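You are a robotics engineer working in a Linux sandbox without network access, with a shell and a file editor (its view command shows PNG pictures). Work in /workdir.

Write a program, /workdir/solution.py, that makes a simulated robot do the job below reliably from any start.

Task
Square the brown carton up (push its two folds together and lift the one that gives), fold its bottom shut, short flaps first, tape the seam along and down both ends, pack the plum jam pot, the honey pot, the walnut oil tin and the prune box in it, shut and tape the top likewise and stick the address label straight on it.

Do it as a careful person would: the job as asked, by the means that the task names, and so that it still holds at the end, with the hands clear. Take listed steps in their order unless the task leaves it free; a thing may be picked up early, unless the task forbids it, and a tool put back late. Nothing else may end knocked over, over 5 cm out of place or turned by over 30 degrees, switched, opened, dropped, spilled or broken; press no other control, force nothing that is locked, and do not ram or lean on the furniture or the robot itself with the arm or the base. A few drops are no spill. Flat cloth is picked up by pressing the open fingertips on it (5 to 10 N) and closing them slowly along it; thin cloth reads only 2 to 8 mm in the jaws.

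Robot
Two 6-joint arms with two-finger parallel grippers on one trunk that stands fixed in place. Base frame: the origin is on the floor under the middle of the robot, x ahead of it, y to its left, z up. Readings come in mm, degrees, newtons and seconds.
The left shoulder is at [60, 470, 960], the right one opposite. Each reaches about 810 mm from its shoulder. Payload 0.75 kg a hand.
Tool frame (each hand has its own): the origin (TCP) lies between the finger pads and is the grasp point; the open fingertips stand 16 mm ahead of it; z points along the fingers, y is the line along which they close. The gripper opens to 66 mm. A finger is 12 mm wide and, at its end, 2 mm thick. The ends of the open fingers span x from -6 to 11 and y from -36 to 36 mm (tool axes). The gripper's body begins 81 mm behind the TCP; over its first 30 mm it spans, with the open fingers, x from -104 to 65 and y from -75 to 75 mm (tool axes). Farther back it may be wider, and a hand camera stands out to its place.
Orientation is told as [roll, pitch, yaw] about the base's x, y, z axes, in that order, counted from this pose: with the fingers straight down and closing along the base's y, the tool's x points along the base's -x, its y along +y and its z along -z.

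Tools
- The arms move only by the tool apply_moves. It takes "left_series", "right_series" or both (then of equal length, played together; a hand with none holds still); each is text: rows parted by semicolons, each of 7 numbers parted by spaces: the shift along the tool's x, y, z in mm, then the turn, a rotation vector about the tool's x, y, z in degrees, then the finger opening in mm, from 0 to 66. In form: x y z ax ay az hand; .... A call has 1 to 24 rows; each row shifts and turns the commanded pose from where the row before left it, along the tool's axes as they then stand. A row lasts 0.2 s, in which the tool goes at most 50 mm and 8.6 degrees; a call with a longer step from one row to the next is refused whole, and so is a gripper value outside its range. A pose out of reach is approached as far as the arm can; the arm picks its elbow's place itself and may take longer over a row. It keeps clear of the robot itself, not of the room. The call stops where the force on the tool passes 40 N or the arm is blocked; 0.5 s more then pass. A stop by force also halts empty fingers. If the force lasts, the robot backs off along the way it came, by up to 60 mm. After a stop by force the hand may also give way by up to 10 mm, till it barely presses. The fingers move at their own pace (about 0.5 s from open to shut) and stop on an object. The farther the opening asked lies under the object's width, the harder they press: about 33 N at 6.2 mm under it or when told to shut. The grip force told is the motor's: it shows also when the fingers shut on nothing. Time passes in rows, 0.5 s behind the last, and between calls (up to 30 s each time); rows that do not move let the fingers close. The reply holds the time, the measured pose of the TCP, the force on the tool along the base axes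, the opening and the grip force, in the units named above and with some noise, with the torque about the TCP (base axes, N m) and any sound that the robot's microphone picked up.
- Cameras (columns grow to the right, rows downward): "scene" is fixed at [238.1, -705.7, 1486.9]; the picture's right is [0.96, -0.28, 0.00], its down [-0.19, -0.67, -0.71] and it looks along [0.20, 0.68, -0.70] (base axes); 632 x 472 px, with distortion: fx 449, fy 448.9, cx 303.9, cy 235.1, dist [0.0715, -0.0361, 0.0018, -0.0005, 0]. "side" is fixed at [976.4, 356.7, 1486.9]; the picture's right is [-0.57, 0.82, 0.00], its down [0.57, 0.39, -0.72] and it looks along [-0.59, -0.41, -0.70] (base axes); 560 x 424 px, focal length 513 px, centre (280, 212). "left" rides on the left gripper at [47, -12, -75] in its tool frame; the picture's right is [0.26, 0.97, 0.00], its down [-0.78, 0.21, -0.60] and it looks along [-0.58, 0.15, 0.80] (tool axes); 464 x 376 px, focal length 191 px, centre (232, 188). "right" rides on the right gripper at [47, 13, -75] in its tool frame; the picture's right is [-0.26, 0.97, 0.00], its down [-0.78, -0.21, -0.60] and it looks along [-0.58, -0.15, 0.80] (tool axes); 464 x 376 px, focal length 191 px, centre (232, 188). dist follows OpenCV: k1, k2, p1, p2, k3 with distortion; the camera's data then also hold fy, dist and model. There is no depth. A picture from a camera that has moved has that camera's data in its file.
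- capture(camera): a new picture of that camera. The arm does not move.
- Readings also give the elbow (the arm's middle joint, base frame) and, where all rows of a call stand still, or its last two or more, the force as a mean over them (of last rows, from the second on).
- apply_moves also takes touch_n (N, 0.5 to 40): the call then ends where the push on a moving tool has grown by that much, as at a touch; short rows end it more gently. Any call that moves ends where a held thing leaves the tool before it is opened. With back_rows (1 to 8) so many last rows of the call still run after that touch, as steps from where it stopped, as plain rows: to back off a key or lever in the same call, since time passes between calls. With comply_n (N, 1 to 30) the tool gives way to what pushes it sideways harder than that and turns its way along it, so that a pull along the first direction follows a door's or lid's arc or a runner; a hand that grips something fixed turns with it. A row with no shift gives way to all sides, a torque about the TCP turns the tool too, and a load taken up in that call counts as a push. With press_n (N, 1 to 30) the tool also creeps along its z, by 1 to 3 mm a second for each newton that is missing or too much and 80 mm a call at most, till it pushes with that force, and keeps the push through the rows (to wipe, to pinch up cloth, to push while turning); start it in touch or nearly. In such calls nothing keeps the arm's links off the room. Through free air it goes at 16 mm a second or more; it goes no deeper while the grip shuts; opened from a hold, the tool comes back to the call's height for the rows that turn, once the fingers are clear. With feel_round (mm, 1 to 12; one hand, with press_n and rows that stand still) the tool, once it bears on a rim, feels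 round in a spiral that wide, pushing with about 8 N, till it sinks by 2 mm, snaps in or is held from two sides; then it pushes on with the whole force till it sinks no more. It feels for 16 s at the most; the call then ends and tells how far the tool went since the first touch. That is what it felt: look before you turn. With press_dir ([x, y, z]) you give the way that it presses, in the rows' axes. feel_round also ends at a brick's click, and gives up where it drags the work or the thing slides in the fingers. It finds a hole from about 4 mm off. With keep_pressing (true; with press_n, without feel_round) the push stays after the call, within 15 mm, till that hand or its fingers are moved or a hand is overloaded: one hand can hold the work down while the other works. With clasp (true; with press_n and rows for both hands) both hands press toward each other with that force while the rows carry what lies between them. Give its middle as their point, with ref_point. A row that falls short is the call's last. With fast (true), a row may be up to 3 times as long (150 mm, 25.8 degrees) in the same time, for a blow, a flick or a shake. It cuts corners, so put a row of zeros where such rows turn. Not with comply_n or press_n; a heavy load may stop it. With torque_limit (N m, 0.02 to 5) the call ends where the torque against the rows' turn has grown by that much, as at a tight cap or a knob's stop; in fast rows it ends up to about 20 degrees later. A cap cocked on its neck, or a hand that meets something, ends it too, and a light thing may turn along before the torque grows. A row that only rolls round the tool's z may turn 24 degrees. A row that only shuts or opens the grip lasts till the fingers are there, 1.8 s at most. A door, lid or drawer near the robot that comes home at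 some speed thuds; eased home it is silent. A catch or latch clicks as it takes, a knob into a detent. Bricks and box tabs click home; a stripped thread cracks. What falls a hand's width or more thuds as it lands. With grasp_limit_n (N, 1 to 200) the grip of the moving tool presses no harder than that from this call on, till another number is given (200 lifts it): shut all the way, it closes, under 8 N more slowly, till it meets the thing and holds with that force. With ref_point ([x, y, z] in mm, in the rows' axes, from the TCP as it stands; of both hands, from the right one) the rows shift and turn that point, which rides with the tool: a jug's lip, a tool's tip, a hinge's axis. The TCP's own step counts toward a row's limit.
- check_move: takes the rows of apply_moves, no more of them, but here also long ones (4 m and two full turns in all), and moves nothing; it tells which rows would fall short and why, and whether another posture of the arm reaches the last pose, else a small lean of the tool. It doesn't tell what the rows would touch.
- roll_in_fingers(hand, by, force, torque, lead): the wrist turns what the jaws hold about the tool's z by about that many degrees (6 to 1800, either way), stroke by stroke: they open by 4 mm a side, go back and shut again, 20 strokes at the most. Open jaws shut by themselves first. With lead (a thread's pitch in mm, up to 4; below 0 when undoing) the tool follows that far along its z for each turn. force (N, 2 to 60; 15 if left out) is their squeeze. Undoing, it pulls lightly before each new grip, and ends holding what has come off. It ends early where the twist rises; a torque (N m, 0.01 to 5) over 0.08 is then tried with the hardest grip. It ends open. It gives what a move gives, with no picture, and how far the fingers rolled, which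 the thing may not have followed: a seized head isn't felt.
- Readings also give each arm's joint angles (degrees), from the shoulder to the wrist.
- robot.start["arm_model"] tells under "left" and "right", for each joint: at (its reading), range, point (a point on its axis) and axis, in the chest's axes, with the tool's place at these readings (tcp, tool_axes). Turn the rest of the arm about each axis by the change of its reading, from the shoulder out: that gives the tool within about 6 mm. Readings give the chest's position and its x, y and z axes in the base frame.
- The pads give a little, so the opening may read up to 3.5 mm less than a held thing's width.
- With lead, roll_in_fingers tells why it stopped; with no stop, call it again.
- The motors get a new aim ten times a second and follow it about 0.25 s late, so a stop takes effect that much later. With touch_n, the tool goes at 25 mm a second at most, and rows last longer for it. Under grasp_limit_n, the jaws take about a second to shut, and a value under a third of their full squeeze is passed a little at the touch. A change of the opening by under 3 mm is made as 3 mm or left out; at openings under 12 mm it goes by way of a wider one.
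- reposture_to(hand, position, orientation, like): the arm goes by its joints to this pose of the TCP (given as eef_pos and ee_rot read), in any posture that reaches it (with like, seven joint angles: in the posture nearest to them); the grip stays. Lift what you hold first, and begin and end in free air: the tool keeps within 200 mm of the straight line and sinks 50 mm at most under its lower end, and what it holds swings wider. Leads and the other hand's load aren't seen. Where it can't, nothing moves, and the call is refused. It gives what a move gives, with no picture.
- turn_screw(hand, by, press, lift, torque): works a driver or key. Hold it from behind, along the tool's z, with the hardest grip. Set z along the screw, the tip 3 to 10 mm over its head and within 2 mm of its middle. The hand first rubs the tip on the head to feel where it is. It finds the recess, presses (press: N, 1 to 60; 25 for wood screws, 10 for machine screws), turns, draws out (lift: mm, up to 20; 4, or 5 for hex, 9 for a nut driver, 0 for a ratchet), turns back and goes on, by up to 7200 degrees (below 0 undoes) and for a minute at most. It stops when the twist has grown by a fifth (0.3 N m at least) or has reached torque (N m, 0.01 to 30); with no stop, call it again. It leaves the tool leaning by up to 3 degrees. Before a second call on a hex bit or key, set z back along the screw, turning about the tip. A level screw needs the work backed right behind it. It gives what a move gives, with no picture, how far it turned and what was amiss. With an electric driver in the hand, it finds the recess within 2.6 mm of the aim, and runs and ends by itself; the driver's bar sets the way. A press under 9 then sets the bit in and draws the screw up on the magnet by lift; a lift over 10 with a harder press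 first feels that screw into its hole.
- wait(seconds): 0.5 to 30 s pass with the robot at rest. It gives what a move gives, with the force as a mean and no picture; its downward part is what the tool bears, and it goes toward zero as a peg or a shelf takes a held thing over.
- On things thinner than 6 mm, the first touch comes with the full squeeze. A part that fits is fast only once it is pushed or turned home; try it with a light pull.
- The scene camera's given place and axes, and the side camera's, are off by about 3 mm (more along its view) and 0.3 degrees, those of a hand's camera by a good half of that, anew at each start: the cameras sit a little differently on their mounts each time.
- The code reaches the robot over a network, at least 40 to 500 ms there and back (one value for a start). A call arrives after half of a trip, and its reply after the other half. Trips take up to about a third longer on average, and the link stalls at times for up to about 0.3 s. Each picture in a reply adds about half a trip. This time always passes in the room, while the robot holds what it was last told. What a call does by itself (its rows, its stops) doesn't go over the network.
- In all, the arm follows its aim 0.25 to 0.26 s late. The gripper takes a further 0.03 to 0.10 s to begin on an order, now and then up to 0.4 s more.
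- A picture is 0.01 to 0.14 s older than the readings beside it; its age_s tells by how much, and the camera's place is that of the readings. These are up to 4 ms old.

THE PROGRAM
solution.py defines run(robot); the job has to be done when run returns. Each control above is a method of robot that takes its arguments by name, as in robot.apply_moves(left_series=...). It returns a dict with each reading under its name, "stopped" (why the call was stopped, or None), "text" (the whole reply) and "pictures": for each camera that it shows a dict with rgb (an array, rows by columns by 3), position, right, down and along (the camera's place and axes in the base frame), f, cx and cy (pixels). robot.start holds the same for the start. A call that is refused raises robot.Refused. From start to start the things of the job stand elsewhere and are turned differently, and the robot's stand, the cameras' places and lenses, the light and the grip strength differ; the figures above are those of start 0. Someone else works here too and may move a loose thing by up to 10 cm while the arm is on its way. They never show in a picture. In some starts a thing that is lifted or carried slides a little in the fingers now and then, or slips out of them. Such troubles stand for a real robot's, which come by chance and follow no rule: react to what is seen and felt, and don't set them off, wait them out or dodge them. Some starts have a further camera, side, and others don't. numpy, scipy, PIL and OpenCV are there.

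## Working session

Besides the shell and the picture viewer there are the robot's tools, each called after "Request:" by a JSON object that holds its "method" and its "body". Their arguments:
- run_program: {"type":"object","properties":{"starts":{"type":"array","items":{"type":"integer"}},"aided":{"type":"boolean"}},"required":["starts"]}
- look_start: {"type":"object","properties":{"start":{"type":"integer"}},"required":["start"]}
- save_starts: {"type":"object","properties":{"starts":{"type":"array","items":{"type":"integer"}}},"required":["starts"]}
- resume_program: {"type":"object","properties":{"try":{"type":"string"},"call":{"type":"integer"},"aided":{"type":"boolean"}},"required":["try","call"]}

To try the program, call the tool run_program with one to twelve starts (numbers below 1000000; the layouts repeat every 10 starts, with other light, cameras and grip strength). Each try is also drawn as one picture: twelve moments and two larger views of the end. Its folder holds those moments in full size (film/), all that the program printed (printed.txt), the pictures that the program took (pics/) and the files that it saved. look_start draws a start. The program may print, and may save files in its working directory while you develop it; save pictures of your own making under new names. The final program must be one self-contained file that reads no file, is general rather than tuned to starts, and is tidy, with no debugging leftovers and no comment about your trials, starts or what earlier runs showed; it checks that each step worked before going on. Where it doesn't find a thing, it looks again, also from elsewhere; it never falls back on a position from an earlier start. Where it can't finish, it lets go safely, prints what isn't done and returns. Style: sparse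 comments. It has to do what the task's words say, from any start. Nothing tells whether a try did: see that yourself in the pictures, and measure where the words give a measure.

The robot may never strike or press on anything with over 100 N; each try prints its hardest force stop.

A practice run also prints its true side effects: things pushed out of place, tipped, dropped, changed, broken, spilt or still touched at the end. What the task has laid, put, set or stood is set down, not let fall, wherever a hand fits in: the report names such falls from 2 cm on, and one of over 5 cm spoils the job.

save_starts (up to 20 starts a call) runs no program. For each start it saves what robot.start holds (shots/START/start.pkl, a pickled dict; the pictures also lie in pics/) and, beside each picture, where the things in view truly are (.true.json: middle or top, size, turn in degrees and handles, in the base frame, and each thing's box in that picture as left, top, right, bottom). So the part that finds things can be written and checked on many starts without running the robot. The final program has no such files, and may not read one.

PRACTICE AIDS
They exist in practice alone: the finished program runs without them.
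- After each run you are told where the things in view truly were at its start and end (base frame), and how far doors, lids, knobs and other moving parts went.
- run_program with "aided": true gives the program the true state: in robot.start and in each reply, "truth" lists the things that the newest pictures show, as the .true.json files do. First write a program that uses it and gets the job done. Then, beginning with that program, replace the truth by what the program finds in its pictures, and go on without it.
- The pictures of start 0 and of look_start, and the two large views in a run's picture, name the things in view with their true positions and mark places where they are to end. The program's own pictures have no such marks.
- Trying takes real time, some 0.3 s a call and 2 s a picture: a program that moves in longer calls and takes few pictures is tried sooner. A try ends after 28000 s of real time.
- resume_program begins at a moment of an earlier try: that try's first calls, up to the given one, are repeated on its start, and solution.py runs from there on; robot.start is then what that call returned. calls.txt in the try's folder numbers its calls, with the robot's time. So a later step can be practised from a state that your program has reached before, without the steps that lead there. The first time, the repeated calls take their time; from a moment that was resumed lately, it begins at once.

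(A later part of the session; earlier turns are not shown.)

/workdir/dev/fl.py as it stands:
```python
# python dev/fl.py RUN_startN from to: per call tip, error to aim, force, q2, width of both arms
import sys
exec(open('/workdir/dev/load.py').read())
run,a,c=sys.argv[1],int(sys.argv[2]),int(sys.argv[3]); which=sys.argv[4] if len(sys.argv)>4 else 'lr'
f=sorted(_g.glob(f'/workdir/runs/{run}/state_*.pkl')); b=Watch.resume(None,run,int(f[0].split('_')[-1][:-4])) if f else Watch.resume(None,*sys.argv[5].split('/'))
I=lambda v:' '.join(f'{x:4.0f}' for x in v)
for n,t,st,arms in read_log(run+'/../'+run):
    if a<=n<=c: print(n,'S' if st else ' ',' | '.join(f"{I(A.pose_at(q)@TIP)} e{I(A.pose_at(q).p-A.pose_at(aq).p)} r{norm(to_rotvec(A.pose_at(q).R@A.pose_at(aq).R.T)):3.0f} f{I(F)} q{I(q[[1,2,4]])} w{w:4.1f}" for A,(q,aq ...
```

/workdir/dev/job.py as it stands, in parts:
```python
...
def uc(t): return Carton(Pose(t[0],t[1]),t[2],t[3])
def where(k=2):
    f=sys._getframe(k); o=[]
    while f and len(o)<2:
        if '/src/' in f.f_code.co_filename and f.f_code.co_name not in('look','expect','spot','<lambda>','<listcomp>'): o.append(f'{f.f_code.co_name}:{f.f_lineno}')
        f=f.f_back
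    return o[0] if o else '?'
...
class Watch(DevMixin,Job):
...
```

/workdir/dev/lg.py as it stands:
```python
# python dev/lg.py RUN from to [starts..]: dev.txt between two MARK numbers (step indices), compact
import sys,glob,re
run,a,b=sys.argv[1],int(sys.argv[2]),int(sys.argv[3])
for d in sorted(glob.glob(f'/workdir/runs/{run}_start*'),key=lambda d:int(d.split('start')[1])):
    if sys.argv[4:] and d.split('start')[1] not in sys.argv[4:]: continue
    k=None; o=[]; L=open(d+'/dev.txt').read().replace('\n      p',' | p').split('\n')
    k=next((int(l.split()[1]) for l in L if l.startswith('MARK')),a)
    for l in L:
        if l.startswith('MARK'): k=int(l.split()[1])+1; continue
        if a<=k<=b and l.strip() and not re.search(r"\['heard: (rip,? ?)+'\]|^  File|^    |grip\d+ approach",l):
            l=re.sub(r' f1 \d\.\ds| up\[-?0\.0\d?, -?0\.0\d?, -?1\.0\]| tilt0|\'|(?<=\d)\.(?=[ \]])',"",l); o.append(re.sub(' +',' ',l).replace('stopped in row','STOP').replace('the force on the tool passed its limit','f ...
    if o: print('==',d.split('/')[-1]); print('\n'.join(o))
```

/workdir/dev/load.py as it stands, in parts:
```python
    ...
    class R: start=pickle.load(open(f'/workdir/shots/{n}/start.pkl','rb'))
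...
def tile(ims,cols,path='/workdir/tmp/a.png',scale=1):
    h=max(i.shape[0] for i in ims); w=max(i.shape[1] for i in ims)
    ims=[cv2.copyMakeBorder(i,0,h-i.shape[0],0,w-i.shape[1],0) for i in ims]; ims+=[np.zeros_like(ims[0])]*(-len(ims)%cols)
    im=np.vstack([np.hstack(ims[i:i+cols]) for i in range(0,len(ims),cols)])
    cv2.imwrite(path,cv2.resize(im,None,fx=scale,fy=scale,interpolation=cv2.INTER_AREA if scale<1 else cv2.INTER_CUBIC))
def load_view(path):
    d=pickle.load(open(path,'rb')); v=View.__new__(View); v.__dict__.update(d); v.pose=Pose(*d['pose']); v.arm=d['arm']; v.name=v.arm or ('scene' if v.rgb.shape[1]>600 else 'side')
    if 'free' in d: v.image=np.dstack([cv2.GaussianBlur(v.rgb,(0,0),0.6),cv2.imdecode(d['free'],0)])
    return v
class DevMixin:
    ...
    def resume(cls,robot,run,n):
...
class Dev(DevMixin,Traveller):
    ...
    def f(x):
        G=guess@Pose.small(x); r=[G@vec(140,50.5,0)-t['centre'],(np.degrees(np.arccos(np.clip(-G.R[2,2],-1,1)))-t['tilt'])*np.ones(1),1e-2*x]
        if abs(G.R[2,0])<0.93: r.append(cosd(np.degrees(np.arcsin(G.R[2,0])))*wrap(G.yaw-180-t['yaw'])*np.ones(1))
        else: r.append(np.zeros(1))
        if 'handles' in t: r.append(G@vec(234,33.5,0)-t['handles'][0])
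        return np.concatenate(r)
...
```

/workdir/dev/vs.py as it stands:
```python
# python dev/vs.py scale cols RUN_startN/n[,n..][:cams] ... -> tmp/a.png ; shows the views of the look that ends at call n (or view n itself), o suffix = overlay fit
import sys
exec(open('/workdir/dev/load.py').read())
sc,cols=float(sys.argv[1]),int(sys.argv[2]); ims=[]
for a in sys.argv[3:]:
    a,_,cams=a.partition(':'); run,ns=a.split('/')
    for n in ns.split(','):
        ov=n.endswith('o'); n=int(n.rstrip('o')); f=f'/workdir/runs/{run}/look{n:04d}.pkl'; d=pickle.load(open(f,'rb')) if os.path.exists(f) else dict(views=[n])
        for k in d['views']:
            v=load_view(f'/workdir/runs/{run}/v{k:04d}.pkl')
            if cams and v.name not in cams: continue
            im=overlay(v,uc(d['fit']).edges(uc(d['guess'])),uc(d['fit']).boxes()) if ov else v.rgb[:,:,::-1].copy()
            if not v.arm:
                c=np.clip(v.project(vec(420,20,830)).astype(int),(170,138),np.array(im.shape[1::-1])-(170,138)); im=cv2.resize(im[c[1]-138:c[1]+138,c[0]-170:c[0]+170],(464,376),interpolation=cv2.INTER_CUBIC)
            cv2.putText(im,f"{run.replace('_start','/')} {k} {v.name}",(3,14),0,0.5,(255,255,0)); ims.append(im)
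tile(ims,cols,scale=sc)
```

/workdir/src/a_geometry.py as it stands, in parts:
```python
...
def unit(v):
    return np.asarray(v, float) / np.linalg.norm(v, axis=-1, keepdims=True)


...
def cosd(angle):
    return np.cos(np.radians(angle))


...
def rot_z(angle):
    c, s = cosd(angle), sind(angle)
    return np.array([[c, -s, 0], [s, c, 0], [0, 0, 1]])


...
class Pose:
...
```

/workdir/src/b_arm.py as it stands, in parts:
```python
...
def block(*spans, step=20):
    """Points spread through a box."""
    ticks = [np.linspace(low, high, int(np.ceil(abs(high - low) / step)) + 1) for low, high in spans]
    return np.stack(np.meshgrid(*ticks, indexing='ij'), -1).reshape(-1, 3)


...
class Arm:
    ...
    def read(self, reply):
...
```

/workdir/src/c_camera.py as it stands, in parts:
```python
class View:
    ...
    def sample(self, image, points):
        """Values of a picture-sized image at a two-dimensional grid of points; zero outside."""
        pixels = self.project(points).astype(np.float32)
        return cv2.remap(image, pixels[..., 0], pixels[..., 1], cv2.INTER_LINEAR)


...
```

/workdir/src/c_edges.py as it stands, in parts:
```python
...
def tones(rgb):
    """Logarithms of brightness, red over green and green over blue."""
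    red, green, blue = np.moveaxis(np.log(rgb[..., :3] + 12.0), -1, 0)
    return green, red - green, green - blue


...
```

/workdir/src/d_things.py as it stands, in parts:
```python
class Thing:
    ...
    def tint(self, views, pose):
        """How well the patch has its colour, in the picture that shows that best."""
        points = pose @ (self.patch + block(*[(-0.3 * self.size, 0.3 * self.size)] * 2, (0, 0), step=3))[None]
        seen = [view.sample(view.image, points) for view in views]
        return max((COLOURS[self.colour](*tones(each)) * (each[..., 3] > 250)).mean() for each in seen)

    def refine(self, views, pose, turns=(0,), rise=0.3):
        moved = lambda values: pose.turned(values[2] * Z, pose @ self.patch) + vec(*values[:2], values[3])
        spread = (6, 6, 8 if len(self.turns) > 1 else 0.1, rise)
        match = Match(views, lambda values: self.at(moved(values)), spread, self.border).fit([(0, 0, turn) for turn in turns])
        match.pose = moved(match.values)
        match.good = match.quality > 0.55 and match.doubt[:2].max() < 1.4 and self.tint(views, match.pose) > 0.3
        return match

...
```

View /workdir/tmp/a.png

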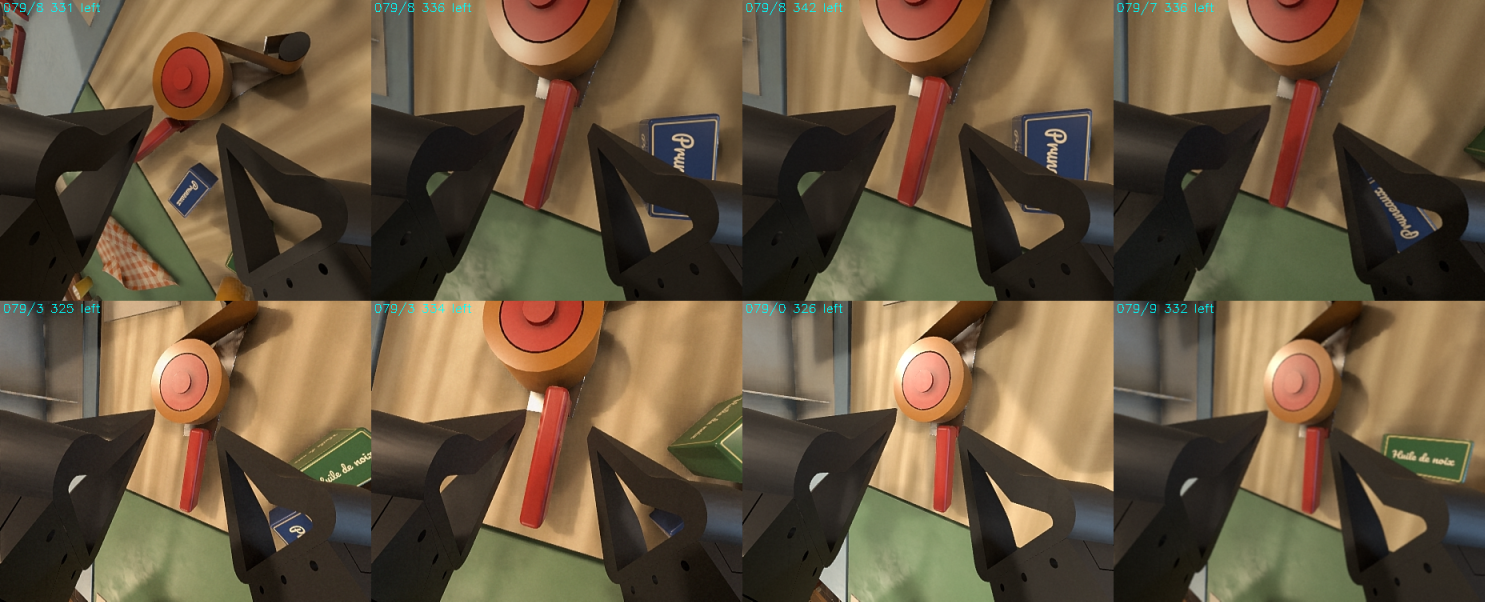

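```bash
cd /workdir && cat > tmp/g.py <<'EOF'
exec(open('/workdir/dev/load.py').read())
th=THINGS['tape gun']
for run,n,st in (('079_start8',336,None),('079_start8',342,None),('079_start7',336,None),('079_start3',325,None),('079_start3',334,None),('079_start0',326,None),('079_start9',332,None),('079_start6',333,None)):
    v=load_view(f'/workdir/runs/{run}/v{n:04d}.pkl'); f=sorted(_g.glob(f'/workdir/runs/{run}/state_*.pkl'),key=lambda f:int(f.split('_')[-1][:-4]))[0]
    b=Watch.resume(None,run,int(f.split('_')[-1][:-4])); m=th.refine([v],b.places['tape gun'])
    pts=m.pose@(th.patch+block(*[(-21,21)]*2,(0,0),step=3))[None]; s=v.sample(v.image,pts)[0]; ok=s[:,3]>250
    print(run,n,round(m.quality,2),round(m.support),m.doubt,round(th.tint([v],m.pose),2),m.values,ok.mean().round(2),s[ok,:3].mean(0),np.round(tones(s[ok,:3].mean(0)),2).tolist())
EOF
python tmp/g.py
```

```text
079_start8 336 0.82 57 [0.6 0.5 0.4 0.3] 0.29 [-0.6 -0.7 -0.5 -0. ] 0.31 [147.3  70.9  56.5] [4.42, 0.65, 0.19]
079_start8 342 0.83 57 [0.6 0.5 0.4 0.3] 0.26 [-0.9 -1.3 -0.4  0. ] 0.27 [154.4  73.3  58.2] [4.45, 0.67, 0.2]
079_start7 336 0.85 59 [0.6 0.5 0.3 0.3] 0.28 [1.6 0.  0.2 0. ] 0.3 [144.1  67.9  53.8] [4.38, 0.67, 0.19]
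079_start3 325 0.83 91 [0.5 0.5 0.4 0.3] 0.28 [0.3 0.5 0.6 0.1] 1.0 [225.1 142.4 114.9] [5.04, 0.43, 0.2]
079_start3 334 0.84 67 [0.5 0.5 0.3 0.3] 0.69 [ 0.2 -0.2 -0.   0. ] 0.69 [183.1  70.4  52.5] [4.41, 0.86, 0.25]
079_start0 326 0.82 90 [0.5 0.4 0.4 0.3] 0.26 [-1.2  0.5 -0.2 -0. ] 1.0 [240.4 159.8 136.5] [5.15, 0.38, 0.15]
079_start9 332 0.81 89 [0.5 0.5 0.4 0.3] 0.23 [-0.7  1.6  0.2 -0. ] 1.0 [208.8 134.9 110.2] [4.99, 0.41, 0.18]
079_start6 333 0.81 80 [0.5 0.4 0.7 0.3] 0.26 [0.4 1.4 0.1 0.1] 1.0 [231.7 147.6 120.2] [5.07, 0.42, 0.19]
```

```bash
cd /workdir && python dev/lg.py 079 1 2 2 3 | tail -42
```

```text
== 079_start2
L75 hold_flat:56 q0.73 n144 err[-0.5, -0.6, 0.1] yaw0.1 sh-0.0 worst1 | p[478.6 -38.2 746.3] az90.2 up[1.0, 0.0, -0.0] sh2 
L84 hold_flat:64 q0.75 n137 err[-0.5, -0.2, 0.0] yaw0.0 sh-0.0 worst1 | p[482.6 -43.2 746.3] az90.2 up[1.0, 0.0, -0.0] sh2 
L102 raise_flap:93 q0.58 n118 err[0.6, -1.6, -2.5] yaw-0.4 tilt2 sh-0.0 worst12 BAD | p[495.4 -42 748.8] az95.0 up[1.0, 0.09, -0.03] sh2 bb=-34
L116 raise_flap:98 q0.70 n164 err[0.1, -0.4, 0.2] yaw-0.1 sh-0.0 worst3 | p[472.9 -50.3 746.2] az90.5 up[1.0, 0.01, -0.0] sh2 bb=-46
L123 take_flap:38 q0.70 n182 err[0.2, -0.5, 0.2] yaw-0.1 sh0.0 worst3 | p[472.9 -50.3 746.2] az90.5 up[1.0, 0.01, -0.0] sh2 bb=-46
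 grip128 take_flap:41 r w2.3
L134 open_sleeve:111 q0.63 n132 err[1.0, 0.3, -5.9] yaw0.1 tilt3 sh-0.7 {bb: -5} worst14 BAD | p[472.6 -45.9 752.3] az90.3 up[1.0, 0.01, -0.05] sh3 ft=2 bb=-46
L165 open_sleeve:122 q0.70 n164 err[0.3, -0.1, -2.1] yaw0.2 tilt2 sh0.5 worst6 | p[473.6 -2.3 821.3] az90.4 up[1.0, 0.01, -0.07] sh68 ft=2 bb=-49 rb=-3
L173 stand_up:129 q0.68 n189 err[0.0, -0.3, -3.5] yaw0.4 tilt2 sh0.6 worst8 | p[473.1 -2.4 822.8] az90.3 up[1.0, 0.01, -0.08] sh68 bb=-48 rb=-3
L182 stand_up:138 q0.61 n156 err[-1.2, 0.0, -0.3] yaw0.0 sh0.4 worst4 | p[419.5 -30.1 866.8] az43.4 sh68 bb=-33 rb=-3
L187 take_flap:38 q0.62 n127 err[-1.3, 0.7, -0.5] yaw-0.3 sh0.6 worst4 | p[418.7 -29.8 867 ] az43.4 sh68 ft=2 bb=-33 rb=-3
 grip192 take_flap:41 l w2.6
L205 squeeze:151 q0.62 n126 err[-0.6, 0.6, 0.9] yaw-0.3 tilt1 sh1.4 {bb: 6, rt: 7} worst12 BAD | p[423.4 -27.9 868.6] az44.4 sh135 fb=-13 bb=-30 rb=-3
L227 square_up:164 q0.65 n186 err[-0.8, -0.8, 0.2] yaw-0.2 sh0.6 worst3 | p[376.2 42.3 866.3] az45.3 sh90 fb=-36 bb=-39 rb=-3
L236 fold_short_flaps:74 q0.62 n160 err[-0.4, -0.2, 0.1] yaw-0.1 sh0.1 worst2 | p[376.2 42.3 866.4] az45.2 sh90 fb=-36 bb=-39 rb=-3
L251 fold_short_flaps:79 q0.61 n178 err[-0.9, -0.6, 0.0] yaw-0.2 sh0.3 worst3 | p[376.1 41.5 866.5] az46.7 sh89 fb=-36 bb=-39 lb=58 rb=58
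L265 fold_long_flaps:107 q0.57 n124 err[-0.9, -0.8, 0.2] yaw-0.2 sh0.2 worst3 | p[375.9 41.5 866.3] az46.7 sh89 fb=-36 bb=-39 lb=58 rb=58
L287 fold_long_flaps:112 q0.62 n114 err[-0.9, -0.5, 0.6] yaw0.4 sh-0.0 {bt: 8} worst12 BAD | p[354.5 59.3 865.9] az43.3 sh89 fb=-36 bt=-7 bb=71 lb=88 rb=89
L308 fold_long_flaps:117 q0.34 n71 f2 3.5s err[46.6, -40.0, -1.6] yaw-0.9 tilt8 sh0.5 {fb: 126, bt: -8, bb: 47, lb: 7} worst205 BAD | p[307.9 99.3 867.5] az44.5 up[0.14, 0.0, -0.99] sh89 fb=-36 bb=24 
L320 fold_long_flaps:123 q0.24 n39 f2 3.1s err[51.1, -3.2, 16.5] yaw-43.7 tilt16 sh1.6 {bb: 13, lb: 17} worst195 BAD | p[256.8 102.5 851 ] az89.3 up[0.34, 0.0, -0.94] sh87 fb=-36 bb=11 lb=64 rb=88
== 079_start3
L75 hold_flat:56 q0.70 n119 err[-0.2, -1.7, 0.1] yaw-0.1 sh-0.0 worst2 | p[475.8 -45.7 746.3] az89.2 up[1.0, -0.01, -0.0] sh2 
L84 hold_flat:64 q0.73 n116 err[-0.2, -1.8, 0.1] yaw-0.3 sh-0.0 worst3 | p[476.2 -46 746.3] az89.4 up[1.0, -0.01, -0.0] sh2 
L102 raise_flap:93 q0.55 n89 err[-0.3, -0.8, -2.5] yaw-0.9 tilt3 sh-0.0 worst13 BAD | p[491.9 -47.1 748.9] az93.3 up[1.0, 0.06, -0.03] sh2 bb=-33
L116 raise_flap:98 q0.68 n136 err[0.5, 0.1, 0.1] yaw0.1 sh0.0 worst2 | p[471.5 -50.6 746.3] az90.6 up[1.0, 0.01, 0.0] sh2 bb=-45
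L123 take_flap:38 q0.70 n155 err[0.1, -0.6, 0.1] yaw-0.1 sh0.0 worst3 | p[471.5 -50.6 746.3] az90.6 up[1.0, 0.01, 0.0] sh2 bb=-45
 grip128 take_flap:41 r w2.4
L134 open_sleeve:111 q0.62 n109 err[1.7, -0.0, -5.0] yaw-0.2 tilt3 sh-0.6 {bb: -4} worst12 BAD | p[473.3 -46.9 751.4] az89.9 up[1.0, -0.0, -0.05] sh3 ft=3 bb=-46
L165 open_sleeve:122 q0.63 n110 err[2.0, 1.4, -3.0] yaw-0.4 tilt1 sh0.1 {bb: -5} worst8 | p[473.9 -2.6 820.9] az90.0 up[1.0, 0.0, -0.07] sh68 ft=3 bb=-49
L172 stand_up:129 q0.62 n140 err[1.9, 0.8, -3.7] yaw-0.4 tilt2 sh0.6 {bb: -7} worst10 BAD | p[473.6 -2.6 821.9] az90.0 up[1.0, 0.0, -0.08] sh68 ft=3 bb=-48
L181 stand_up:138 q0.55 n106 err[-1.2, 1.5, -0.6] yaw-0.0 tilt1 sh0.4 {ft: 5, lt: 5, rb: 6} worst9 | p[419 -29.8 867.1] az42.9 sh68 bb=-34
L186 take_flap:38 q0.51 n98 err[-1.3, 1.6, -0.6] yaw-0.0 tilt1 sh0.1 {rb: 6} worst8 | p[419.2 -30 867.1] az42.8 sh68 ft=5 bb=-34 lt=5
 grip191 take_flap:41 l w2.7
L204 squeeze:151 q0.62 n108 err[-0.0, 1.2, 0.5] yaw0.1 tilt2 sh1.2 worst7 | p[422.5 -29.4 869 ] az45.2 sh135 fb=-12 bb=-31
L226 square_up:164 q0.62 n167 err[-0.5, 1.7, 0.2] yaw-0.1 sh-0.8 worst7 | p[377.7 38.2 866.3] az46.2 sh89 fb=-36 bb=-38
L235 fold_short_flaps:74 q0.60 n142 err[-0.5, -0.5, 0.1] yaw0.0 sh0.1 worst2 | p[377.6 38.2 866.4] az46.1 sh89 ft=3 fb=-36 bb=-38
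L250 fold_short_flaps:79 q0.60 n161 err[-0.2, -0.7, 0.1] yaw-0.1 sh0.6 worst3 | p[379.1 39.6 866.4] az46.4 sh88 ft=2 fb=-36 bb=-38 lb=57 rb=57
L264 fold_long_flaps:107 q0.59 n130 err[0.1, 0.9, 0.2] yaw-0.4 sh-0.8 worst3 | p[379.2 39.6 866.3] az46.4 sh88 fb=-36 bb=-38 lb=57 rb=57
L286 fold_long_flaps:112 q0.59 n125 err[0.6, 1.1, 0.2] yaw0.8 sh-0.1 worst5 | p[377 40.5 866.3] az46.4 sh87 fb=-36 bb=90 lb=90 rb=90
L307 fold_long_flaps:117 q0.46 n84 err[1.1, 2.2, 0.3] yaw0.6 sh0.7 {ft: 4} worst6 | p[382.8 35.4 866.2] az46.4 sh88 fb=90 bt=6 bb=90 lb=90 rb=90
L319 fold_long_flaps:123 q0.56 n126 err[-0.8, 0.7, 0.1] yaw-0.0 sh-0.1 worst4 | p[378 40.2 866.4] az46.4 sh88 ft=3 fb=90 bb=90 lb=93 rb=90
```

```bash
cd /workdir && python dev/fl.py 079_start2 266 283; echo; python dev/fl.py 079_start3 265 282; python dev/lg.py 079 2 2 | grep "==\|:112\|:117\|STOP" | cut -c1-190
```

```text
266    302   33  976 e   2    1   -6 r  0 f   3   -1    4 q  26   82  -82 w 0.0 |  458  -66  971 e   1   -0    7 r  0 f  10    4   -2 q  31   79   69 w 0.0
267    301   32  963 e   2    2   -5 r  0 f   3   -2    4 q  27   83  -80 w 0.0 |  458  -66  972 e   1   -1    8 r  1 f   9    5   -2 q  31   79   69 w 0.0
268    300   33  941 e   2    3   -7 r  1 f   3   -1    6 q  29   85  -78 w 0.0 |  458  -66  972 e   1   -1    8 r  1 f   8    3   -3 q  31   79   69 w 0.0
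269    300   33  924 e   1    3   -7 r  1 f   1   -0    7 q  30   86  -77 w 0.0 |  458  -66  972 e   1   -1    8 r  1 f   8    4   -2 q  31   79   69 w 0.0
270    301   32  913 e   2    3   -6 r  2 f   3    0   13 q  31   87  -76 w 0.0 |  458  -66  972 e   1   -1    8 r  1 f   8    3   -2 q  31   79   69 w 0.0
271    300   33  909 e   1    4   -5 r  2 f  -2    4   19 q  31   87  -75 w 0.0 |  458  -66  973 e   1   -1    9 r  1 f   8    3   -2 q  31   79   69 w 0.0
272    300   33  909 e   1    4   -5 r  2 f  -3    4   20 q  31   87  -75 w 0.0 |  447  -55  983 e   6   -3   22 r  2 f  14    1    4 q  29   81   67 w 0.0
273    300   33  909 e   1    4   -5 r  2 f  -3    5   20 q  31   87  -75 w 0.0 |  426  -36  977 e  -1    4   21 r  2 f   5   -1    3 q  29   83   65 w 0.0
274    301   32  910 e   2    4   -4 r  2 f  -3    4   20 q  31   87  -75 w 0.0 |  425  -36  971 e   5   -2   14 r  1 f  10    2    1 q  29   84   63 w 0.0
275    301   33  909 e   2    4   -4 r  2 f  -2    5   18 q  31   87  -75 w 0.0 |  410  -23  967 e   1   -0    6 r  1 f  15    7   -2 q  28   86   62 w 0.0
276    301   33  909 e   2    4   -4 r  2 f  -3    4   19 q  31   87  -75 w 0.0 |  404  -18  966 e   2   -3    0 r  0 f  12    3   -5 q  28   86   61 w 0.0
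277    301   33  909 e   2    4   -4 r  2 f  -3    5   19 q  31   87  -75 w 0.0 |  398  -10  967 e   6   -5   -0 r  0 f  11    2   -5 q  28   86   59 w 0.0
278    301   33  909 e   2    4   -4 r  2 f  -3    4   19 q  31   87  -75 w 0.0 |  392   -2  963 e   9   -6    2 r  1 f  17    6   -1 q  28   87   58 w 0.0
279    312   46 1006 e  -1    1   -6 r  1 f   1   -1   -8 q  25   78  -87 w 0.0 |  376    9  968 e  -6    5    6 r  1 f  10    7   -0 q  27   87   57 w 0.0
280    313   46 1006 e  -0    2   -6 r  0 f  -0   -1   -6 q  25   78  -87 w 0.0 |  369   13  958 e  -5    3    7 r  1 f   4    1    9 q  28   88   56 w 0.0
281    312   47 1007 e  -0    2   -5 r  0 f   1   -2   -6 q  25   78  -87 w 0.0 |  376   10  935 e  -6    4    3 r  1 f   0   -2   10 q  30   88   56 w 0.0
282    312   46 1007 e  -0    2   -5 r  0 f  -0   -0   -6 q  25   78  -87 w 0.0 |  388    3  930 e   3   -0    8 r  1 f   3   -0   15 q  31   89   56 w 0.0
283    312   46 1007 e  -0    2   -5 r  0 f   1   -0   -5 q  25   78  -87 w 0.0 |  390    2  928 e  10   -3   10 r  2 f   7   -1   21 q  31   90   55 w 0.0

265    303   34  979 e  -1    1   -4 r  1 f   1   -1    5 q  27   79  -80 w 0.0 |  462  -71  972 e  -0   -0    8 r  1 f   8    4   -2 q  32   79   66 w 0.0
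266    304   32  961 e  -1    1   -5 r  1 f   1   -1    4 q  29   81  -78 w 0.0 |  462  -71  972 e  -0   -0    8 r  1 f   8    4   -2 q  32   79   66 w 0.0
267    305   34  941 e  -0    2   -6 r  1 f   2   -2    6 q  30   82  -76 w 0.0 |  462  -71  972 e  -0   -0    8 r  1 f   8    4   -2 q  32   79   66 w 0.0
268    305   33  922 e  -0    3   -8 r  1 f  -1    2    7 q  32   83  -75 w 0.0 |  462  -71  973 e  -0   -0    9 r  1 f   8    4   -2 q  32   79   66 w 0.0
269    305   34  913 e   0    4   -6 r  2 f   2    0   13 q  32   84  -74 w 0.0 |  462  -71  973 e  -0   -0    9 r  1 f   8    3   -2 q  32   79   66 w 0.0
270    305   34  910 e   1    5   -5 r  2 f   1    2   20 q  32   84  -73 w 0.0 |  462  -71  973 e  -0   -0    9 r  1 f   6    4   -2 q  32   79   66 w 0.0
271    305   34  910 e   1    5   -5 r  2 f  -0    1   19 q  32   84  -73 w 0.0 |  440  -51  970 e  -3    2   10 r  1 f  11    5   -4 q  30   82   63 w 0.0
272    305   34  910 e   1    5   -5 r  2 f   0    1   20 q  32   84  -73 w 0.0 |  434  -46  973 e  -2    0    8 r  1 f  16    6   -5 q  30   82   63 w 0.0
273    305   34  910 e   1    5   -5 r  2 f  -0    1   19 q  32   84  -73 w 0.0 |  426  -37  975 e   1   -2    6 r  1 f  13    5   -4 q  29   83   61 w 0.0
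274    305   34  910 e   1    5   -5 r  2 f   1    1   19 q  32   84  -73 w 0.0 |  412  -24  978 e  -2    0    7 r  1 f  15    6   -2 q  28   84   59 w 0.0
275    305   34  910 e   1    5   -5 r  2 f   0    2   19 q  32   84  -73 w 0.0 |  405  -17  975 e  -2   -0    6 r  1 f  14    6   -1 q  28   85   58 w 0.0
276    305   34  910 e   1    5   -5 r  2 f   0    1   20 q  32   84  -73 w 0.0 |  398  -10  970 e  -0   -2    7 r  1 f  10    2    0 q  28   86   56 w 0.0
277    305   34  910 e   1    5   -5 r  2 f   0    2   17 q  32   84  -73 w 0.0 |  390   -2  960 e  -0   -2    4 r  1 f   2   -3    7 q  28   87   55 w 0.0
278    318   45 1006 e   1   -0   -6 r  1 f   1   -2   -6 q  27   75  -85 w 0.0 |  385    2  959 e  -5    3    3 r  1 f   3   -0    5 q  28   87   55 w 0.0
279    318   45 1007 e   1   -0   -5 r  1 f   1   -3   -6 q  27   75  -85 w 0.0 |  381    6  952 e  -4    2    5 r  1 f   2   -1    9 q  29   88   54 w 0.0
280    318   45 1008 e   1   -0   -4 r  1 f   1   -2   -6 q  27   75  -85 w 0.0 |  383    4  937 e  -3    0    4 r  1 f   2   -0    8 q  30   89   53 w 0.0
281    318   45 1008 e   1   -0   -4 r  1 f   2   -2   -6 q  27   75  -85 w 0.0 |  383    5  924 e  -2    1    3 r  1 f  -1   -0   11 q  31   89   52 w 0.0
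282    318   45 1008 e   1   -0   -4 r  1 f   2   -2   -5 q  27   75  -85 w 0.0 |  384    5  925 e  -1    1    4 r  1 f   4    2   13 q  31   89   52 w 0.0
== 079_start0
L287 fold_long_flaps:112 q0.63 n146 err[0.1, -0.7, 0.2] yaw0.2 sh0.3 worst4 | p[379.3 47.2 866.3] az46.3 sh87 fb=-37 bb=90 lb=90 rb=90
L308 fold_long_flaps:117 q0.53 n115 err[-1.8, 0.4, 0.2] yaw-0.3 sh0.5 {bt: -4} worst5 | p[384 42.8 866.3] az46.3 sh88 fb=90 bt=5 bb=90 lb=90 rb=90
== 079_start1
L288 fold_long_flaps:112 q0.56 n109 err[-0.5, -0.2, 0.2] yaw0.0 sh0.2 worst3 | p[376.3 44 866.3] az46.3 sh87 ft=2 fb=-37 bb=90 lb=90 rb=90
L309 fold_long_flaps:117 q0.46 n67 f2 3.2s err[1.5, 1.9, 0.4] yaw0.7 sh1.3 {bt: -7} worst12 BAD | p[383.7 36.9 866.1] az46.2 sh87 fb=90 bt=7 bb=90 lb=90 rb=90
== 079_start2
L287 fold_long_flaps:112 q0.62 n114 err[-0.9, -0.5, 0.6] yaw0.4 sh-0.0 {bt: 8} worst12 BAD | p[354.5 59.3 865.9] az43.3 sh89 fb=-36 bt=-7 bb=71 lb=88 rb=89
L308 fold_long_flaps:117 q0.34 n71 f2 3.5s err[46.6, -40.0, -1.6] yaw-0.9 tilt8 sh0.5 {fb: 126, bt: -8, bb: 47, lb: 7} worst205 BAD | p[307.9 99.3 867.5] az44.5 up[0.14, 0.0, -0.99] sh89 fb=
== 079_start3
L286 fold_long_flaps:112 q0.59 n125 err[0.6, 1.1, 0.2] yaw0.8 sh-0.1 worst5 | p[377 40.5 866.3] az46.4 sh87 fb=-36 bb=90 lb=90 rb=90
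L307 fold_long_flaps:117 q0.46 n84 err[1.1, 2.2, 0.3] yaw0.6 sh0.7 {ft: 4} worst6 | p[382.8 35.4 866.2] az46.4 sh88 fb=90 bt=6 bb=90 lb=90 rb=90
== 079_start4
L286 fold_long_flaps:112 q0.61 n133 err[-0.9, 0.3, 0.2] yaw0.2 sh-0.2 worst4 | p[377.3 43.1 866.3] az46.2 sh88 fb=-36 bb=90 lb=90 rb=90
L307 fold_long_flaps:117 q0.54 n100 err[-2.7, 2.2, 0.2] yaw0.2 sh-0.2 {bt: -4} worst5 | p[380.3 40.1 866.3] az46.1 sh88 fb=90 bt=4 bb=90 lb=90 rb=90
== 079_start5
L290 fold_long_flaps:112 q0.68 n163 err[0.2, 0.7, 0.2] yaw-0.0 sh0.1 {bt: 5} worst7 | p[365.7 47.3 866.3] az45.2 sh88 ft=3 fb=-36 bb=90 lb=90 rb=90
L311 fold_long_flaps:117 q0.56 n122 err[0.3, 1.2, 0.3] yaw0.3 sh0.5 worst4 | p[370.9 41.7 866.2] az45.0 sh88 fb=90 bt=6 bb=90 lb=90 rb=90
== 079_start6
L294 fold_long_flaps:112 q0.61 n134 err[0.1, 0.2, 0.2] yaw-0.0 sh0.4 worst5 | p[376.2 40.1 866.3] az46.6 sh87 ft=2 fb=-36 bb=90 lb=90 rb=90
L315 fold_long_flaps:117 q0.51 n115 err[-0.6, 0.6, 0.3] yaw-0.0 sh0.1 {bt: -6} worst7 | p[382.4 34.5 866.2] az46.4 sh88 fb=90 bt=6 bb=90 lb=90 rb=90
== 079_start7
L290 fold_long_flaps:112 q0.68 n130 err[-0.1, 0.1, 0.2] yaw0.2 sh0.5 worst3 | p[374.9 44.5 866.3] az46.9 sh87 fb=-36 bb=90 lb=90 rb=90
L311 fold_long_flaps:117 q0.55 n109 err[-0.4, 0.4, 0.4] yaw0.2 sh0.4 {bt: -6} worst9 | p[381.4 38.1 866.1] az46.9 sh87 fb=90 bt=7 bb=90 lb=90 rb=90
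== 079_start8
L293 fold_long_flaps:112 q0.59 n122 err[-0.0, -0.8, 0.2] yaw0.1 sh0.5 worst4 | p[367.3 48.6 866.3] az43.2 sh89 fb=-36 bb=90 lb=90 rb=90
L314 fold_long_flaps:117 q0.55 n147 err[-1.5, 0.0, 0.2] yaw-0.3 sh0.2 worst5 | p[370.2 44.8 866.3] az43.3 sh89 fb=90 bt=5 bb=90 lb=90 rb=90
== 079_start9
L293 fold_long_flaps:112 q0.66 n124 err[0.5, 1.5, 0.2] yaw0.2 sh0.3 worst4 | p[372.7 40.9 866.3] az46.5 sh87 ft=2 fb=-36 bb=90 lb=90 rb=90
L314 fold_long_flaps:117 q0.50 n113 err[-0.0, 1.3, 0.4] yaw0.7 sh-0.1 {ft: 6, bt: -6} worst9 BAD | p[379 34.7 866.1] az46.6 sh87 fb=90 bt=6 bb=90 lb=90 rb=90
```

```bash
cd /workdir && python dev/lg.py 079 5 8 6 9 4 | grep -v "^S\|grip\|MOVED\|^H" | sed -E 's/err\[[^]]*\] yaw[-0-9.]+ sh[-0-9.]+//; s/ lb=90| rb=90| fb=90| bb=90//g' | cut -c1-150
```

```text
== 079_start4
L429 spread:52 q0.71 n191  worst3 | p[403.1 24.8 792.4] az48.0 sh88
L444 spread:57 q0.71 n207  worst5 | p[400.6 24.4 792.4] az48.4 sh88 bb=91 lt=-38 rt=-36
L453 spread:52 q0.62 n161  worst4 | p[400.7 24.4 792.3] az48.3 sh88 lt=-38 lb=93 rt=-36 rb=92
L468 spread:57 q0.59 n164  {bb: 6} worst8 | p[399.4 25.2 792.3] az48.4 sh88 ft=-39 bt=-38 lt=-38 lb=93 rt=-36 rb=93
L484 pack:61 q0.63 n197  {bb: 6} worst8 | p[399.4 25.2 792.4] az48.4 sh88 ft=-39 bt=-38 lt=-38 rt=-36 rb=93
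L497 pack:68 q0.64 n181  {bb: 6} worst8 | p[399.4 25.2 792.3] az48.4 sh88 ft=-39 bt=-38 lt=-38 rt=-36 rb=93
L512 pack:61 q0.64 n223  {bb: 6} worst9 | p[399.4 25.2 792.4] az48.4 sh88 ft=-39 bt=-38 lt=-38 rt=-36
L525 pack:68 q0.64 n214  {bb: 6, rb: 4} worst8 | p[399.4 25.2 792.3] az48.4 sh88 ft=-39 bt=-38 lt=-38 rt=-36
L543 pack:61 q0.62 n208  {bb: 6} worst8 | p[399.4 25.2 792.3] az48.4 sh88 ft=-39 bt=-38 lt=-38 rt=-36 rb=94
L556 pack:68 q0.61 n198  {bt: 4, bb: 6} worst8 | p[399.4 25.2 792.3] az48.4 sh88 ft=-39 bt=-38 lt=-38 rt=-36 rb=93
L572 pack:61 q0.61 n179  {bt: 5, bb: 6} worst9 | p[399.4 25.2 792.3] az48.4 sh88 ft=-39 bt=-38 lt=-38 lb=92 rt=-36
L585 pack:68 q0.61 n171  {bt: 5, bb: 6, rb: 4} worst9 | p[399.4 25.2 792.3] az48.4 sh88 ft=-39 bt=-38 lt=-38 lb=92 rt=-36
L594 fold_short_flaps:74 q0.58 n185  worst5 | p[399.4 25.2 792.3] az48.4 sh88 ft=-39 bt=-38 bb=96 lt=-38 rt=-36
L611 fold_short_flaps:79 q0.58 n194  {rb: 6} worst8 | p[399.3 25.1 792.3] az48.4 sh88 ft=-39 bt=-38 bb=96 lt=57 rt=58
L625 fold_long_flaps:107 q0.59 n109  {bb: 6, rb: 5} worst8 | p[399.3 25.1 792.4] az48.3 sh88 ft=-39 bt=-38 lt=57 rt=58
L647 fold_long_flaps:112 q0.61 n103  {bb: 6} worst8 | p[399.9 24.3 792.3] az48.5 sh88 ft=90 fb=91 bt=-38 lt=90 rt=90
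L668 fold_long_flaps:117 q0.54 n77  {bb: 6} worst8 | p[398.9 27.2 792.3] az47.7 sh88 ft=90 fb=91 bt=90 lt=90 lb=89 rt=90
L680 fold_long_flaps:123 q0.62 n105  worst4 | p[398.7 27.8 792.2] az47.9 sh88 ft=90 fb=91 bt=90 bb=96 lt=90 lb=89 rt=90 rb=93
 >> 711 None [heard: snap, rip]
 >> 738 None [heard: snap, rip]
 >> 740 None [heard: snap]
L775 lay_label:30 q0.47 n109  worst4 | p[398.7 27.8 792.3] az47.9 sh88 ft=90 bt=90 bb=96 lt=90 lb=89 rt=90 rb=94
L801 lay_label:41 q0.51 n137  worst7 | p[400.9 24.7 792.2] az48.7 sh88 ft=90 fb=91 bt=90 bb=96 lt=90 lb=89 rt=90 rb=94
== 079_start6
L435 spread:52 q0.63 n156  worst3 | p[400.6 47.5 792.4] az42.5 sh88
L450 spread:57 q0.59 n161  worst3 | p[397.2 45.9 792.4] az43.3 sh88 bb=88 lt=-37 rt=-38
L459 spread:52 q0.57 n147  worst4 | p[397.3 45.9 792.3] az43.3 sh88 lt=-37 lb=91 rt=-38 rb=92
L474 spread:57 q0.56 n174  worst4 | p[398.5 43.9 792.3] az42.6 sh88 ft=-38 bt=-37 lt=-37 lb=94 rt=-38 rb=93
L490 pack:61 q0.57 n194  {lb: 5, rb: 4} worst7 | p[398.5 43.9 792.3] az42.7 sh88 ft=-38 bt=-37 lt=-37 rt=-38
L503 pack:68 q0.56 n189  {bt: 5, lb: 4, rb: 5} worst6 | p[398.5 43.9 792.3] az42.7 sh88 ft=-38 bt=-37 lt=-37 rt=-38
L518 pack:61 q0.58 n207  {rb: 5} worst7 | p[398.5 44 792.3] az42.6 sh88 ft=-38 bt=-37 lt=-37 rt=-38
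L531 pack:68 q0.60 n217  {rb: 5} worst7 | p[398.5 44 792.3] az42.6 sh88 ft=-38 bt=-37 lt=-37 rt=-38
L547 pack:61 q0.55 n193  worst5 | p[381.3 18 792.3] az45.0 sh88 ft=-38 bt=-37 lt=-40 rt=-38 rb=95
L560 pack:68 q0.55 n192  {bt: 5, rb: 5} worst7 | p[381.3 18 792.3] az45.0 sh88 ft=-38 bt=-37 lt=-40 rt=-38
L576 pack:61 q0.54 n196  {bt: 11, rb: 6} worst14 BAD | p[381.3 18.1 792.3] az45.0 sh88 ft=-38 fb=89 bt=-37 lt=-40 rt=-38
L589 pack:68 q0.52 n195  worst3 | p[381.3 18 792.3] az45.0 sh88 ft=-38 bt=-37 lt=-40 rt=-38
L598 fold_short_flaps:74 q0.57 n181  worst4 | p[381.3 18.1 792.3] az45.0 sh88 ft=-38 fb=89 bt=-37 lt=-40 rt=-38
L615 fold_short_flaps:79 q0.60 n190  {bt: 4} worst6 | p[381.3 18.1 792.3] az45.0 sh88 ft=-38 fb=89 bt=-37 lt=58 rt=59
L629 fold_long_flaps:107 q0.54 n87  {bt: 7} worst10 BAD | p[381.3 18 792.3] az44.9 sh88 ft=-38 bt=-37 lt=58 rt=59
L651 fold_long_flaps:112 q0.56 n110  worst5 | p[381.4 17.6 792.3] az44.8 sh88 ft=90 bt=-37 lt=90 rt=90
L672 fold_long_flaps:117 q0.58 n104  worst5 | p[379 18.9 792.3] az43.7 sh88 ft=90 bt=90 lt=90 rt=90
L684 fold_long_flaps:123 q0.53 n115  worst2 | p[378.7 20.1 792.2] az44.4 sh88 ft=90 bt=90 lt=90 rt=90
 >> 712 None [heard: snap, rip]
FAILED taping the top at 728: Failure(the right hand cannot reach [333 -27 905]) File "/workdir/dev/job.py", line 97, in main
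== 079_start9
L440 spread:52 q0.60 n158  {rt: -8} worst11 BAD | p[395.5 33.7 792.5] az55.9 sh87 lt=-21 rt=-28
L455 spread:57 q0.65 n151  worst3 | p[396.7 30 792.3] az56.7 sh87 lt=-36 rt=-36
L464 spread:52 q0.58 n160  {rt: 5} worst8 | p[396.9 30 792.3] az56.7 sh87 lt=-36 lb=91 rt=-36 rb=92
L479 spread:57 q0.59 n175  {rt: 5} worst9 | p[396.5 28.3 792.3] az56.1 sh87 ft=-38 bt=-36 lt=-36 lb=92 rt=-36 rb=93
L495 pack:61 q0.57 n178  {lb: 4, rt: 4} worst7 | p[396.5 28.3 792.3] az56.1 sh87 ft=-38 bt=-36 bb=92 lt=-36 rt=-36 rb=94
L508 pack:68 q0.56 n167  worst6 | p[396.5 28.3 792.3] az56.1 sh87 ft=-38 bt=-36 lt=-36 rt=-36 rb=94
L523 pack:61 q0.56 n183  worst6 | p[396.5 28.3 792.3] az56.1 sh87 ft=-38 fb=91 bt=-36 lt=-36 rt=-36 rb=94
L536 pack:68 q0.55 n179  {rt: 4} worst7 | p[396.5 28.4 792.3] az56.1 sh87 ft=-38 fb=92 bt=-36 lt=-36 rt=-36 rb=93
L552 pack:61 q0.52 n171  {rt: 5} worst7 | p[396.5 28.3 792.3] az56.1 sh87 ft=-38 bt=-36 lt=-36 rt=-36 rb=93
L565 pack:68 q0.53 n173  {rt: 5} worst8 | p[396.5 28.3 792.3] az56.1 sh87 ft=-38 bt=-36 lt=-36 rt=-36 rb=92
L581 pack:61 q0.54 n161  worst8 | p[396.6 28.4 792.3] az56.1 sh87 ft=-38 bt=-36 lt=-36 rt=-36
L594 pack:68 q0.54 n154  worst7 | p[396.6 28.4 792.3] az56.1 sh87 ft=-38 bt=-36 lt=-36 lb=91 rt=-36
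L603 fold_short_flaps:74 q0.53 n120  {lb: -4} worst7 | p[396.5 28.4 792.3] az56.1 sh87 ft=-38 fb=91 bt=-36 bb=86 lt=-36 rt=-36
L620 fold_short_flaps:79 q0.58 n169  {lb: -4} worst6 | p[396.5 28.3 792.3] az56.1 sh87 ft=-38 bt=-36 bb=85 lt=57 rt=56
L633 fold_long_flaps:107 q0.62 n116  {lb: -4} worst6 | p[396.5 28.3 792.3] az56.1 sh87 ft=-38 bt=-36 lt=57 rt=56
L655 fold_long_flaps:112 q0.60 n106  worst5 | p[396.6 28 792.3] az56.1 sh87 ft=90 bt=-36 lt=90 lb=85 rt=90
L676 fold_long_flaps:117 q0.51 n97  worst5 | p[395.6 28.3 792.3] az55.6 sh87 ft=90 bt=90 lt=90 lb=85 rt=90
L688 fold_long_flaps:123 q0.55 n115  {rt: -4} worst6 | p[395.6 29.1 792.2] az56.1 sh87 ft=90 bt=90 bb=87 lt=90 lb=85 rt=90 rb=92
 >> 717 None [heard: snap, rip]
 >> 744 None [heard: snap, rip]
 >> 746 None [heard: snap]
L781 lay_label:30 q0.46 n131  {rt: -7} worst9 BAD | p[395.6 29.1 792.2] az56.1 sh87 ft=90 bt=90 bb=87 lt=90 lb=85 rt=90 rb=92
L807 lay_label:41 q0.51 n143  {lt: -9} worst11 BAD | p[396.6 29.5 792.2] az56.6 sh87 ft=90 bt=90 bb=87 lt=90 lb=85 rt=90 rb=92
```

```bash
cd /workdir && ls runs/079_start4/film | tail -5; grep -n "heard\|^H\|MARK" runs/079_start4/dev.txt | sed -E 's/TRUE.*roller/T/; s/ +/ /g' | sed -n '3,200p' | cut -c1-120 | grep -v "'heard: rip'\]" ; python dev/vs.py 0.8 4 079_start4/775,801
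```

```text
07_684s.png
08_773s.png
09_836s.png
10_977s.png
11_1014s.png
54:MARK 2 shutting the bottom real937 cpu23 320
58:H343 run_tape:51 [183.4 32.1 1.7] g-43.0 w21.7 roller[-150. -4.2 -48.8] T[-147.9 -8.1 -47.9]
63:H359 run_tape:56 [184.1 32.2 2.5] g-44.3 w21.7 roller[-71.3 -2. 14.7] T[-72.9 -6. 14.6]
70:H367 run_tape:59 [185.2 32.4 1.2] g-43.1 w21.7 roller[89.2 0. 13.5] T[87.6 -4.5 14.6]
73:H379 run_tape:67 [185.6 32.7 1.6] g-43.3 w21.7 roller[121.4 0.3 -53. ] T[125.7 -3.1 -55.1]
74: >> 380 None ['heard: snap']
75:H382 return_gun:73 [185.2 32.6 1.8] g-43.4 w21.7 roller[175.6 1.4 52.6] T[179.9 -0.7 51.5]
78:MARK 3 taping the bottom real1255 cpu26 392
84:MARK 4 turning the carton over real1342 cpu27 418
122:MARK 5 packing real1660 cpu33 586
137:MARK 6 shutting the top real1897 cpu36 681
141:H703 run_tape:51 [188.1 32.9 -1.7] g-39.5 w21.7 roller[-147.6 2.6 -55. ] T[-145.8 -3.3 -53.4]
143: >> 711 None ['heard: snap, rip']
146:H719 run_tape:56 [187.6 33.2 1.1] g-40.6 w21.7 roller[-67.7 0.8 16.6] T[-71.6 1.3 14.1]
153:H727 run_tape:59 [188.2 32.5 -0.7] g-39.2 w21.7 roller[87.3 1. 15.4] T[85.9 -4.5 14.5]
157: >> 738 None ['heard: snap, rip']
158:H739 run_tape:67 [189.4 32.6 -0.9] g-40.6 w22.0 roller[120.3 -4.9 -56. ] T[126. -5.9 -62. ]
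159: >> 740 None ['heard: snap']
160:H742 return_gun:73 [189.2 32.9 0. ] g-42.1 w22.0 roller[176.1 -4.8 52.9] T[185. -2.1 46.4]
163:MARK 7 taping the top real2179 cpu39 752
172:MARK 8 labelling real2326 cpu40 802
```

View /workdir/tmp/a.png

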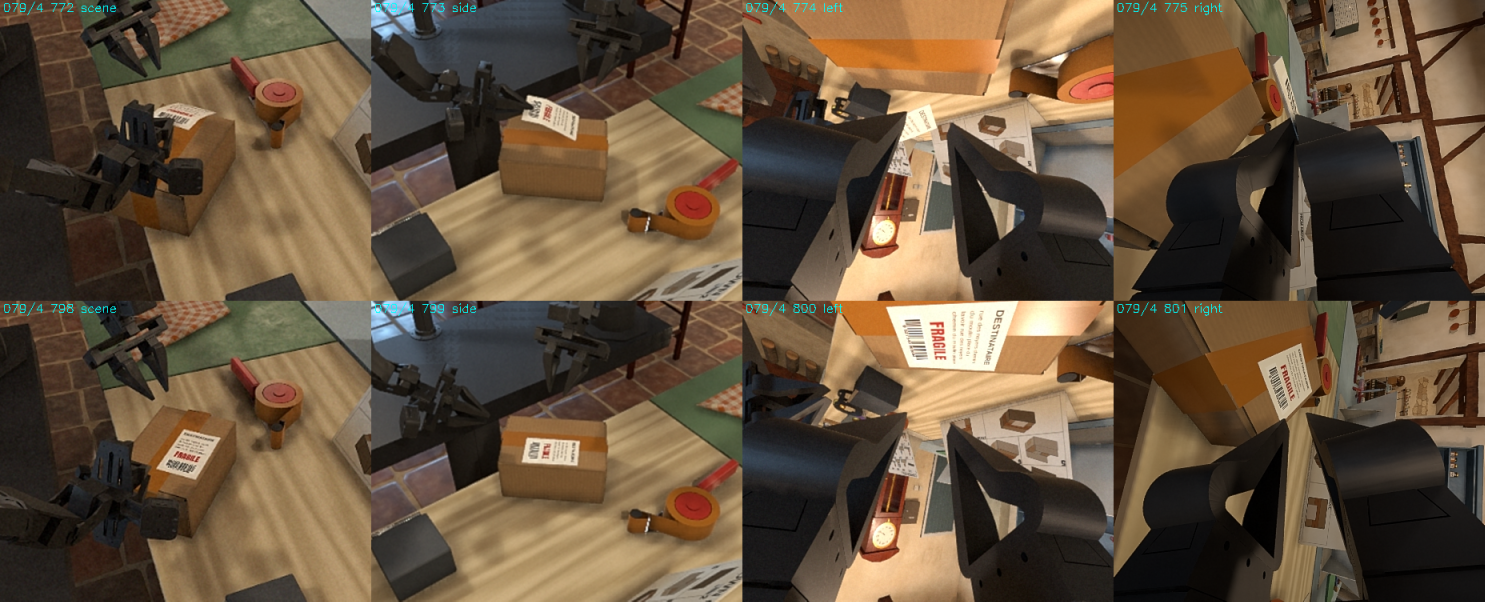

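```bash
cd /workdir && cat > tmp/tp.py <<'EOF'
exec(open('/workdir/dev/load.py').read())
def unfold(c,end):
    top=Pose(c.pose.p+(HEIGHT/2+2)*Z,rot_z(c.pose.yaw)); s,v=np.meshgrid(np.arange(-215,216,1.5),np.arange(-75,76,1.5))
    down=np.maximum(np.abs(s)-113.5,0); u=np.clip(s,-113.5,113.5)+v*cosd(c.shear)*0
    P=top@np.stack([u,v,-down],-1); N=np.where((down>0)[...,None],np.sign(s)[...,None]*X,Z)@top.R.T
    return P,N
ims=[]
for run,n in [a.split('/') for a in sys.argv[1:]]:
    d=pickle.load(open(f'/workdir/runs/{run}/look{int(n):04d}.pkl','rb')); c=uc(d['fit']); P,N=unfold(c,0)
    for k in d['views']:
        v=load_view(f'/workdir/runs/{run}/v{k:04d}.pkl'); S=v.sample(v.image,P); ok=(S[...,3]>250)&((unit(v.pose.p-P)*N).sum(-1)>0.2)
        im=(S[...,2::-1]*ok[...,None]).astype(np.uint8); l,r,y=tones(S); ch=np.clip((r+y-0.4)*200,0,255)*ok
        im=np.vstack([im,np.dstack([ch]*3).astype(np.uint8)])
        for x in (-163.5,-113.5,113.5,163.5): cv2.line(im,(int((x+215)/1.5),0),(int((x+215)/1.5),10),(0,255,0))
        cv2.putText(im,f'{run[-1]} {k} {v.name}',(90,12),0,0.4,(255,255,0)); ims.append(im)
    ims+=[np.zeros_like(im)]*(-len(ims)%4)
tile(ims,4,scale=1.25)
EOF
python tmp/tp.py 079_start4/402 079_start4/775 079_start9/411 079_start0/407
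```

```text
(no output)
```

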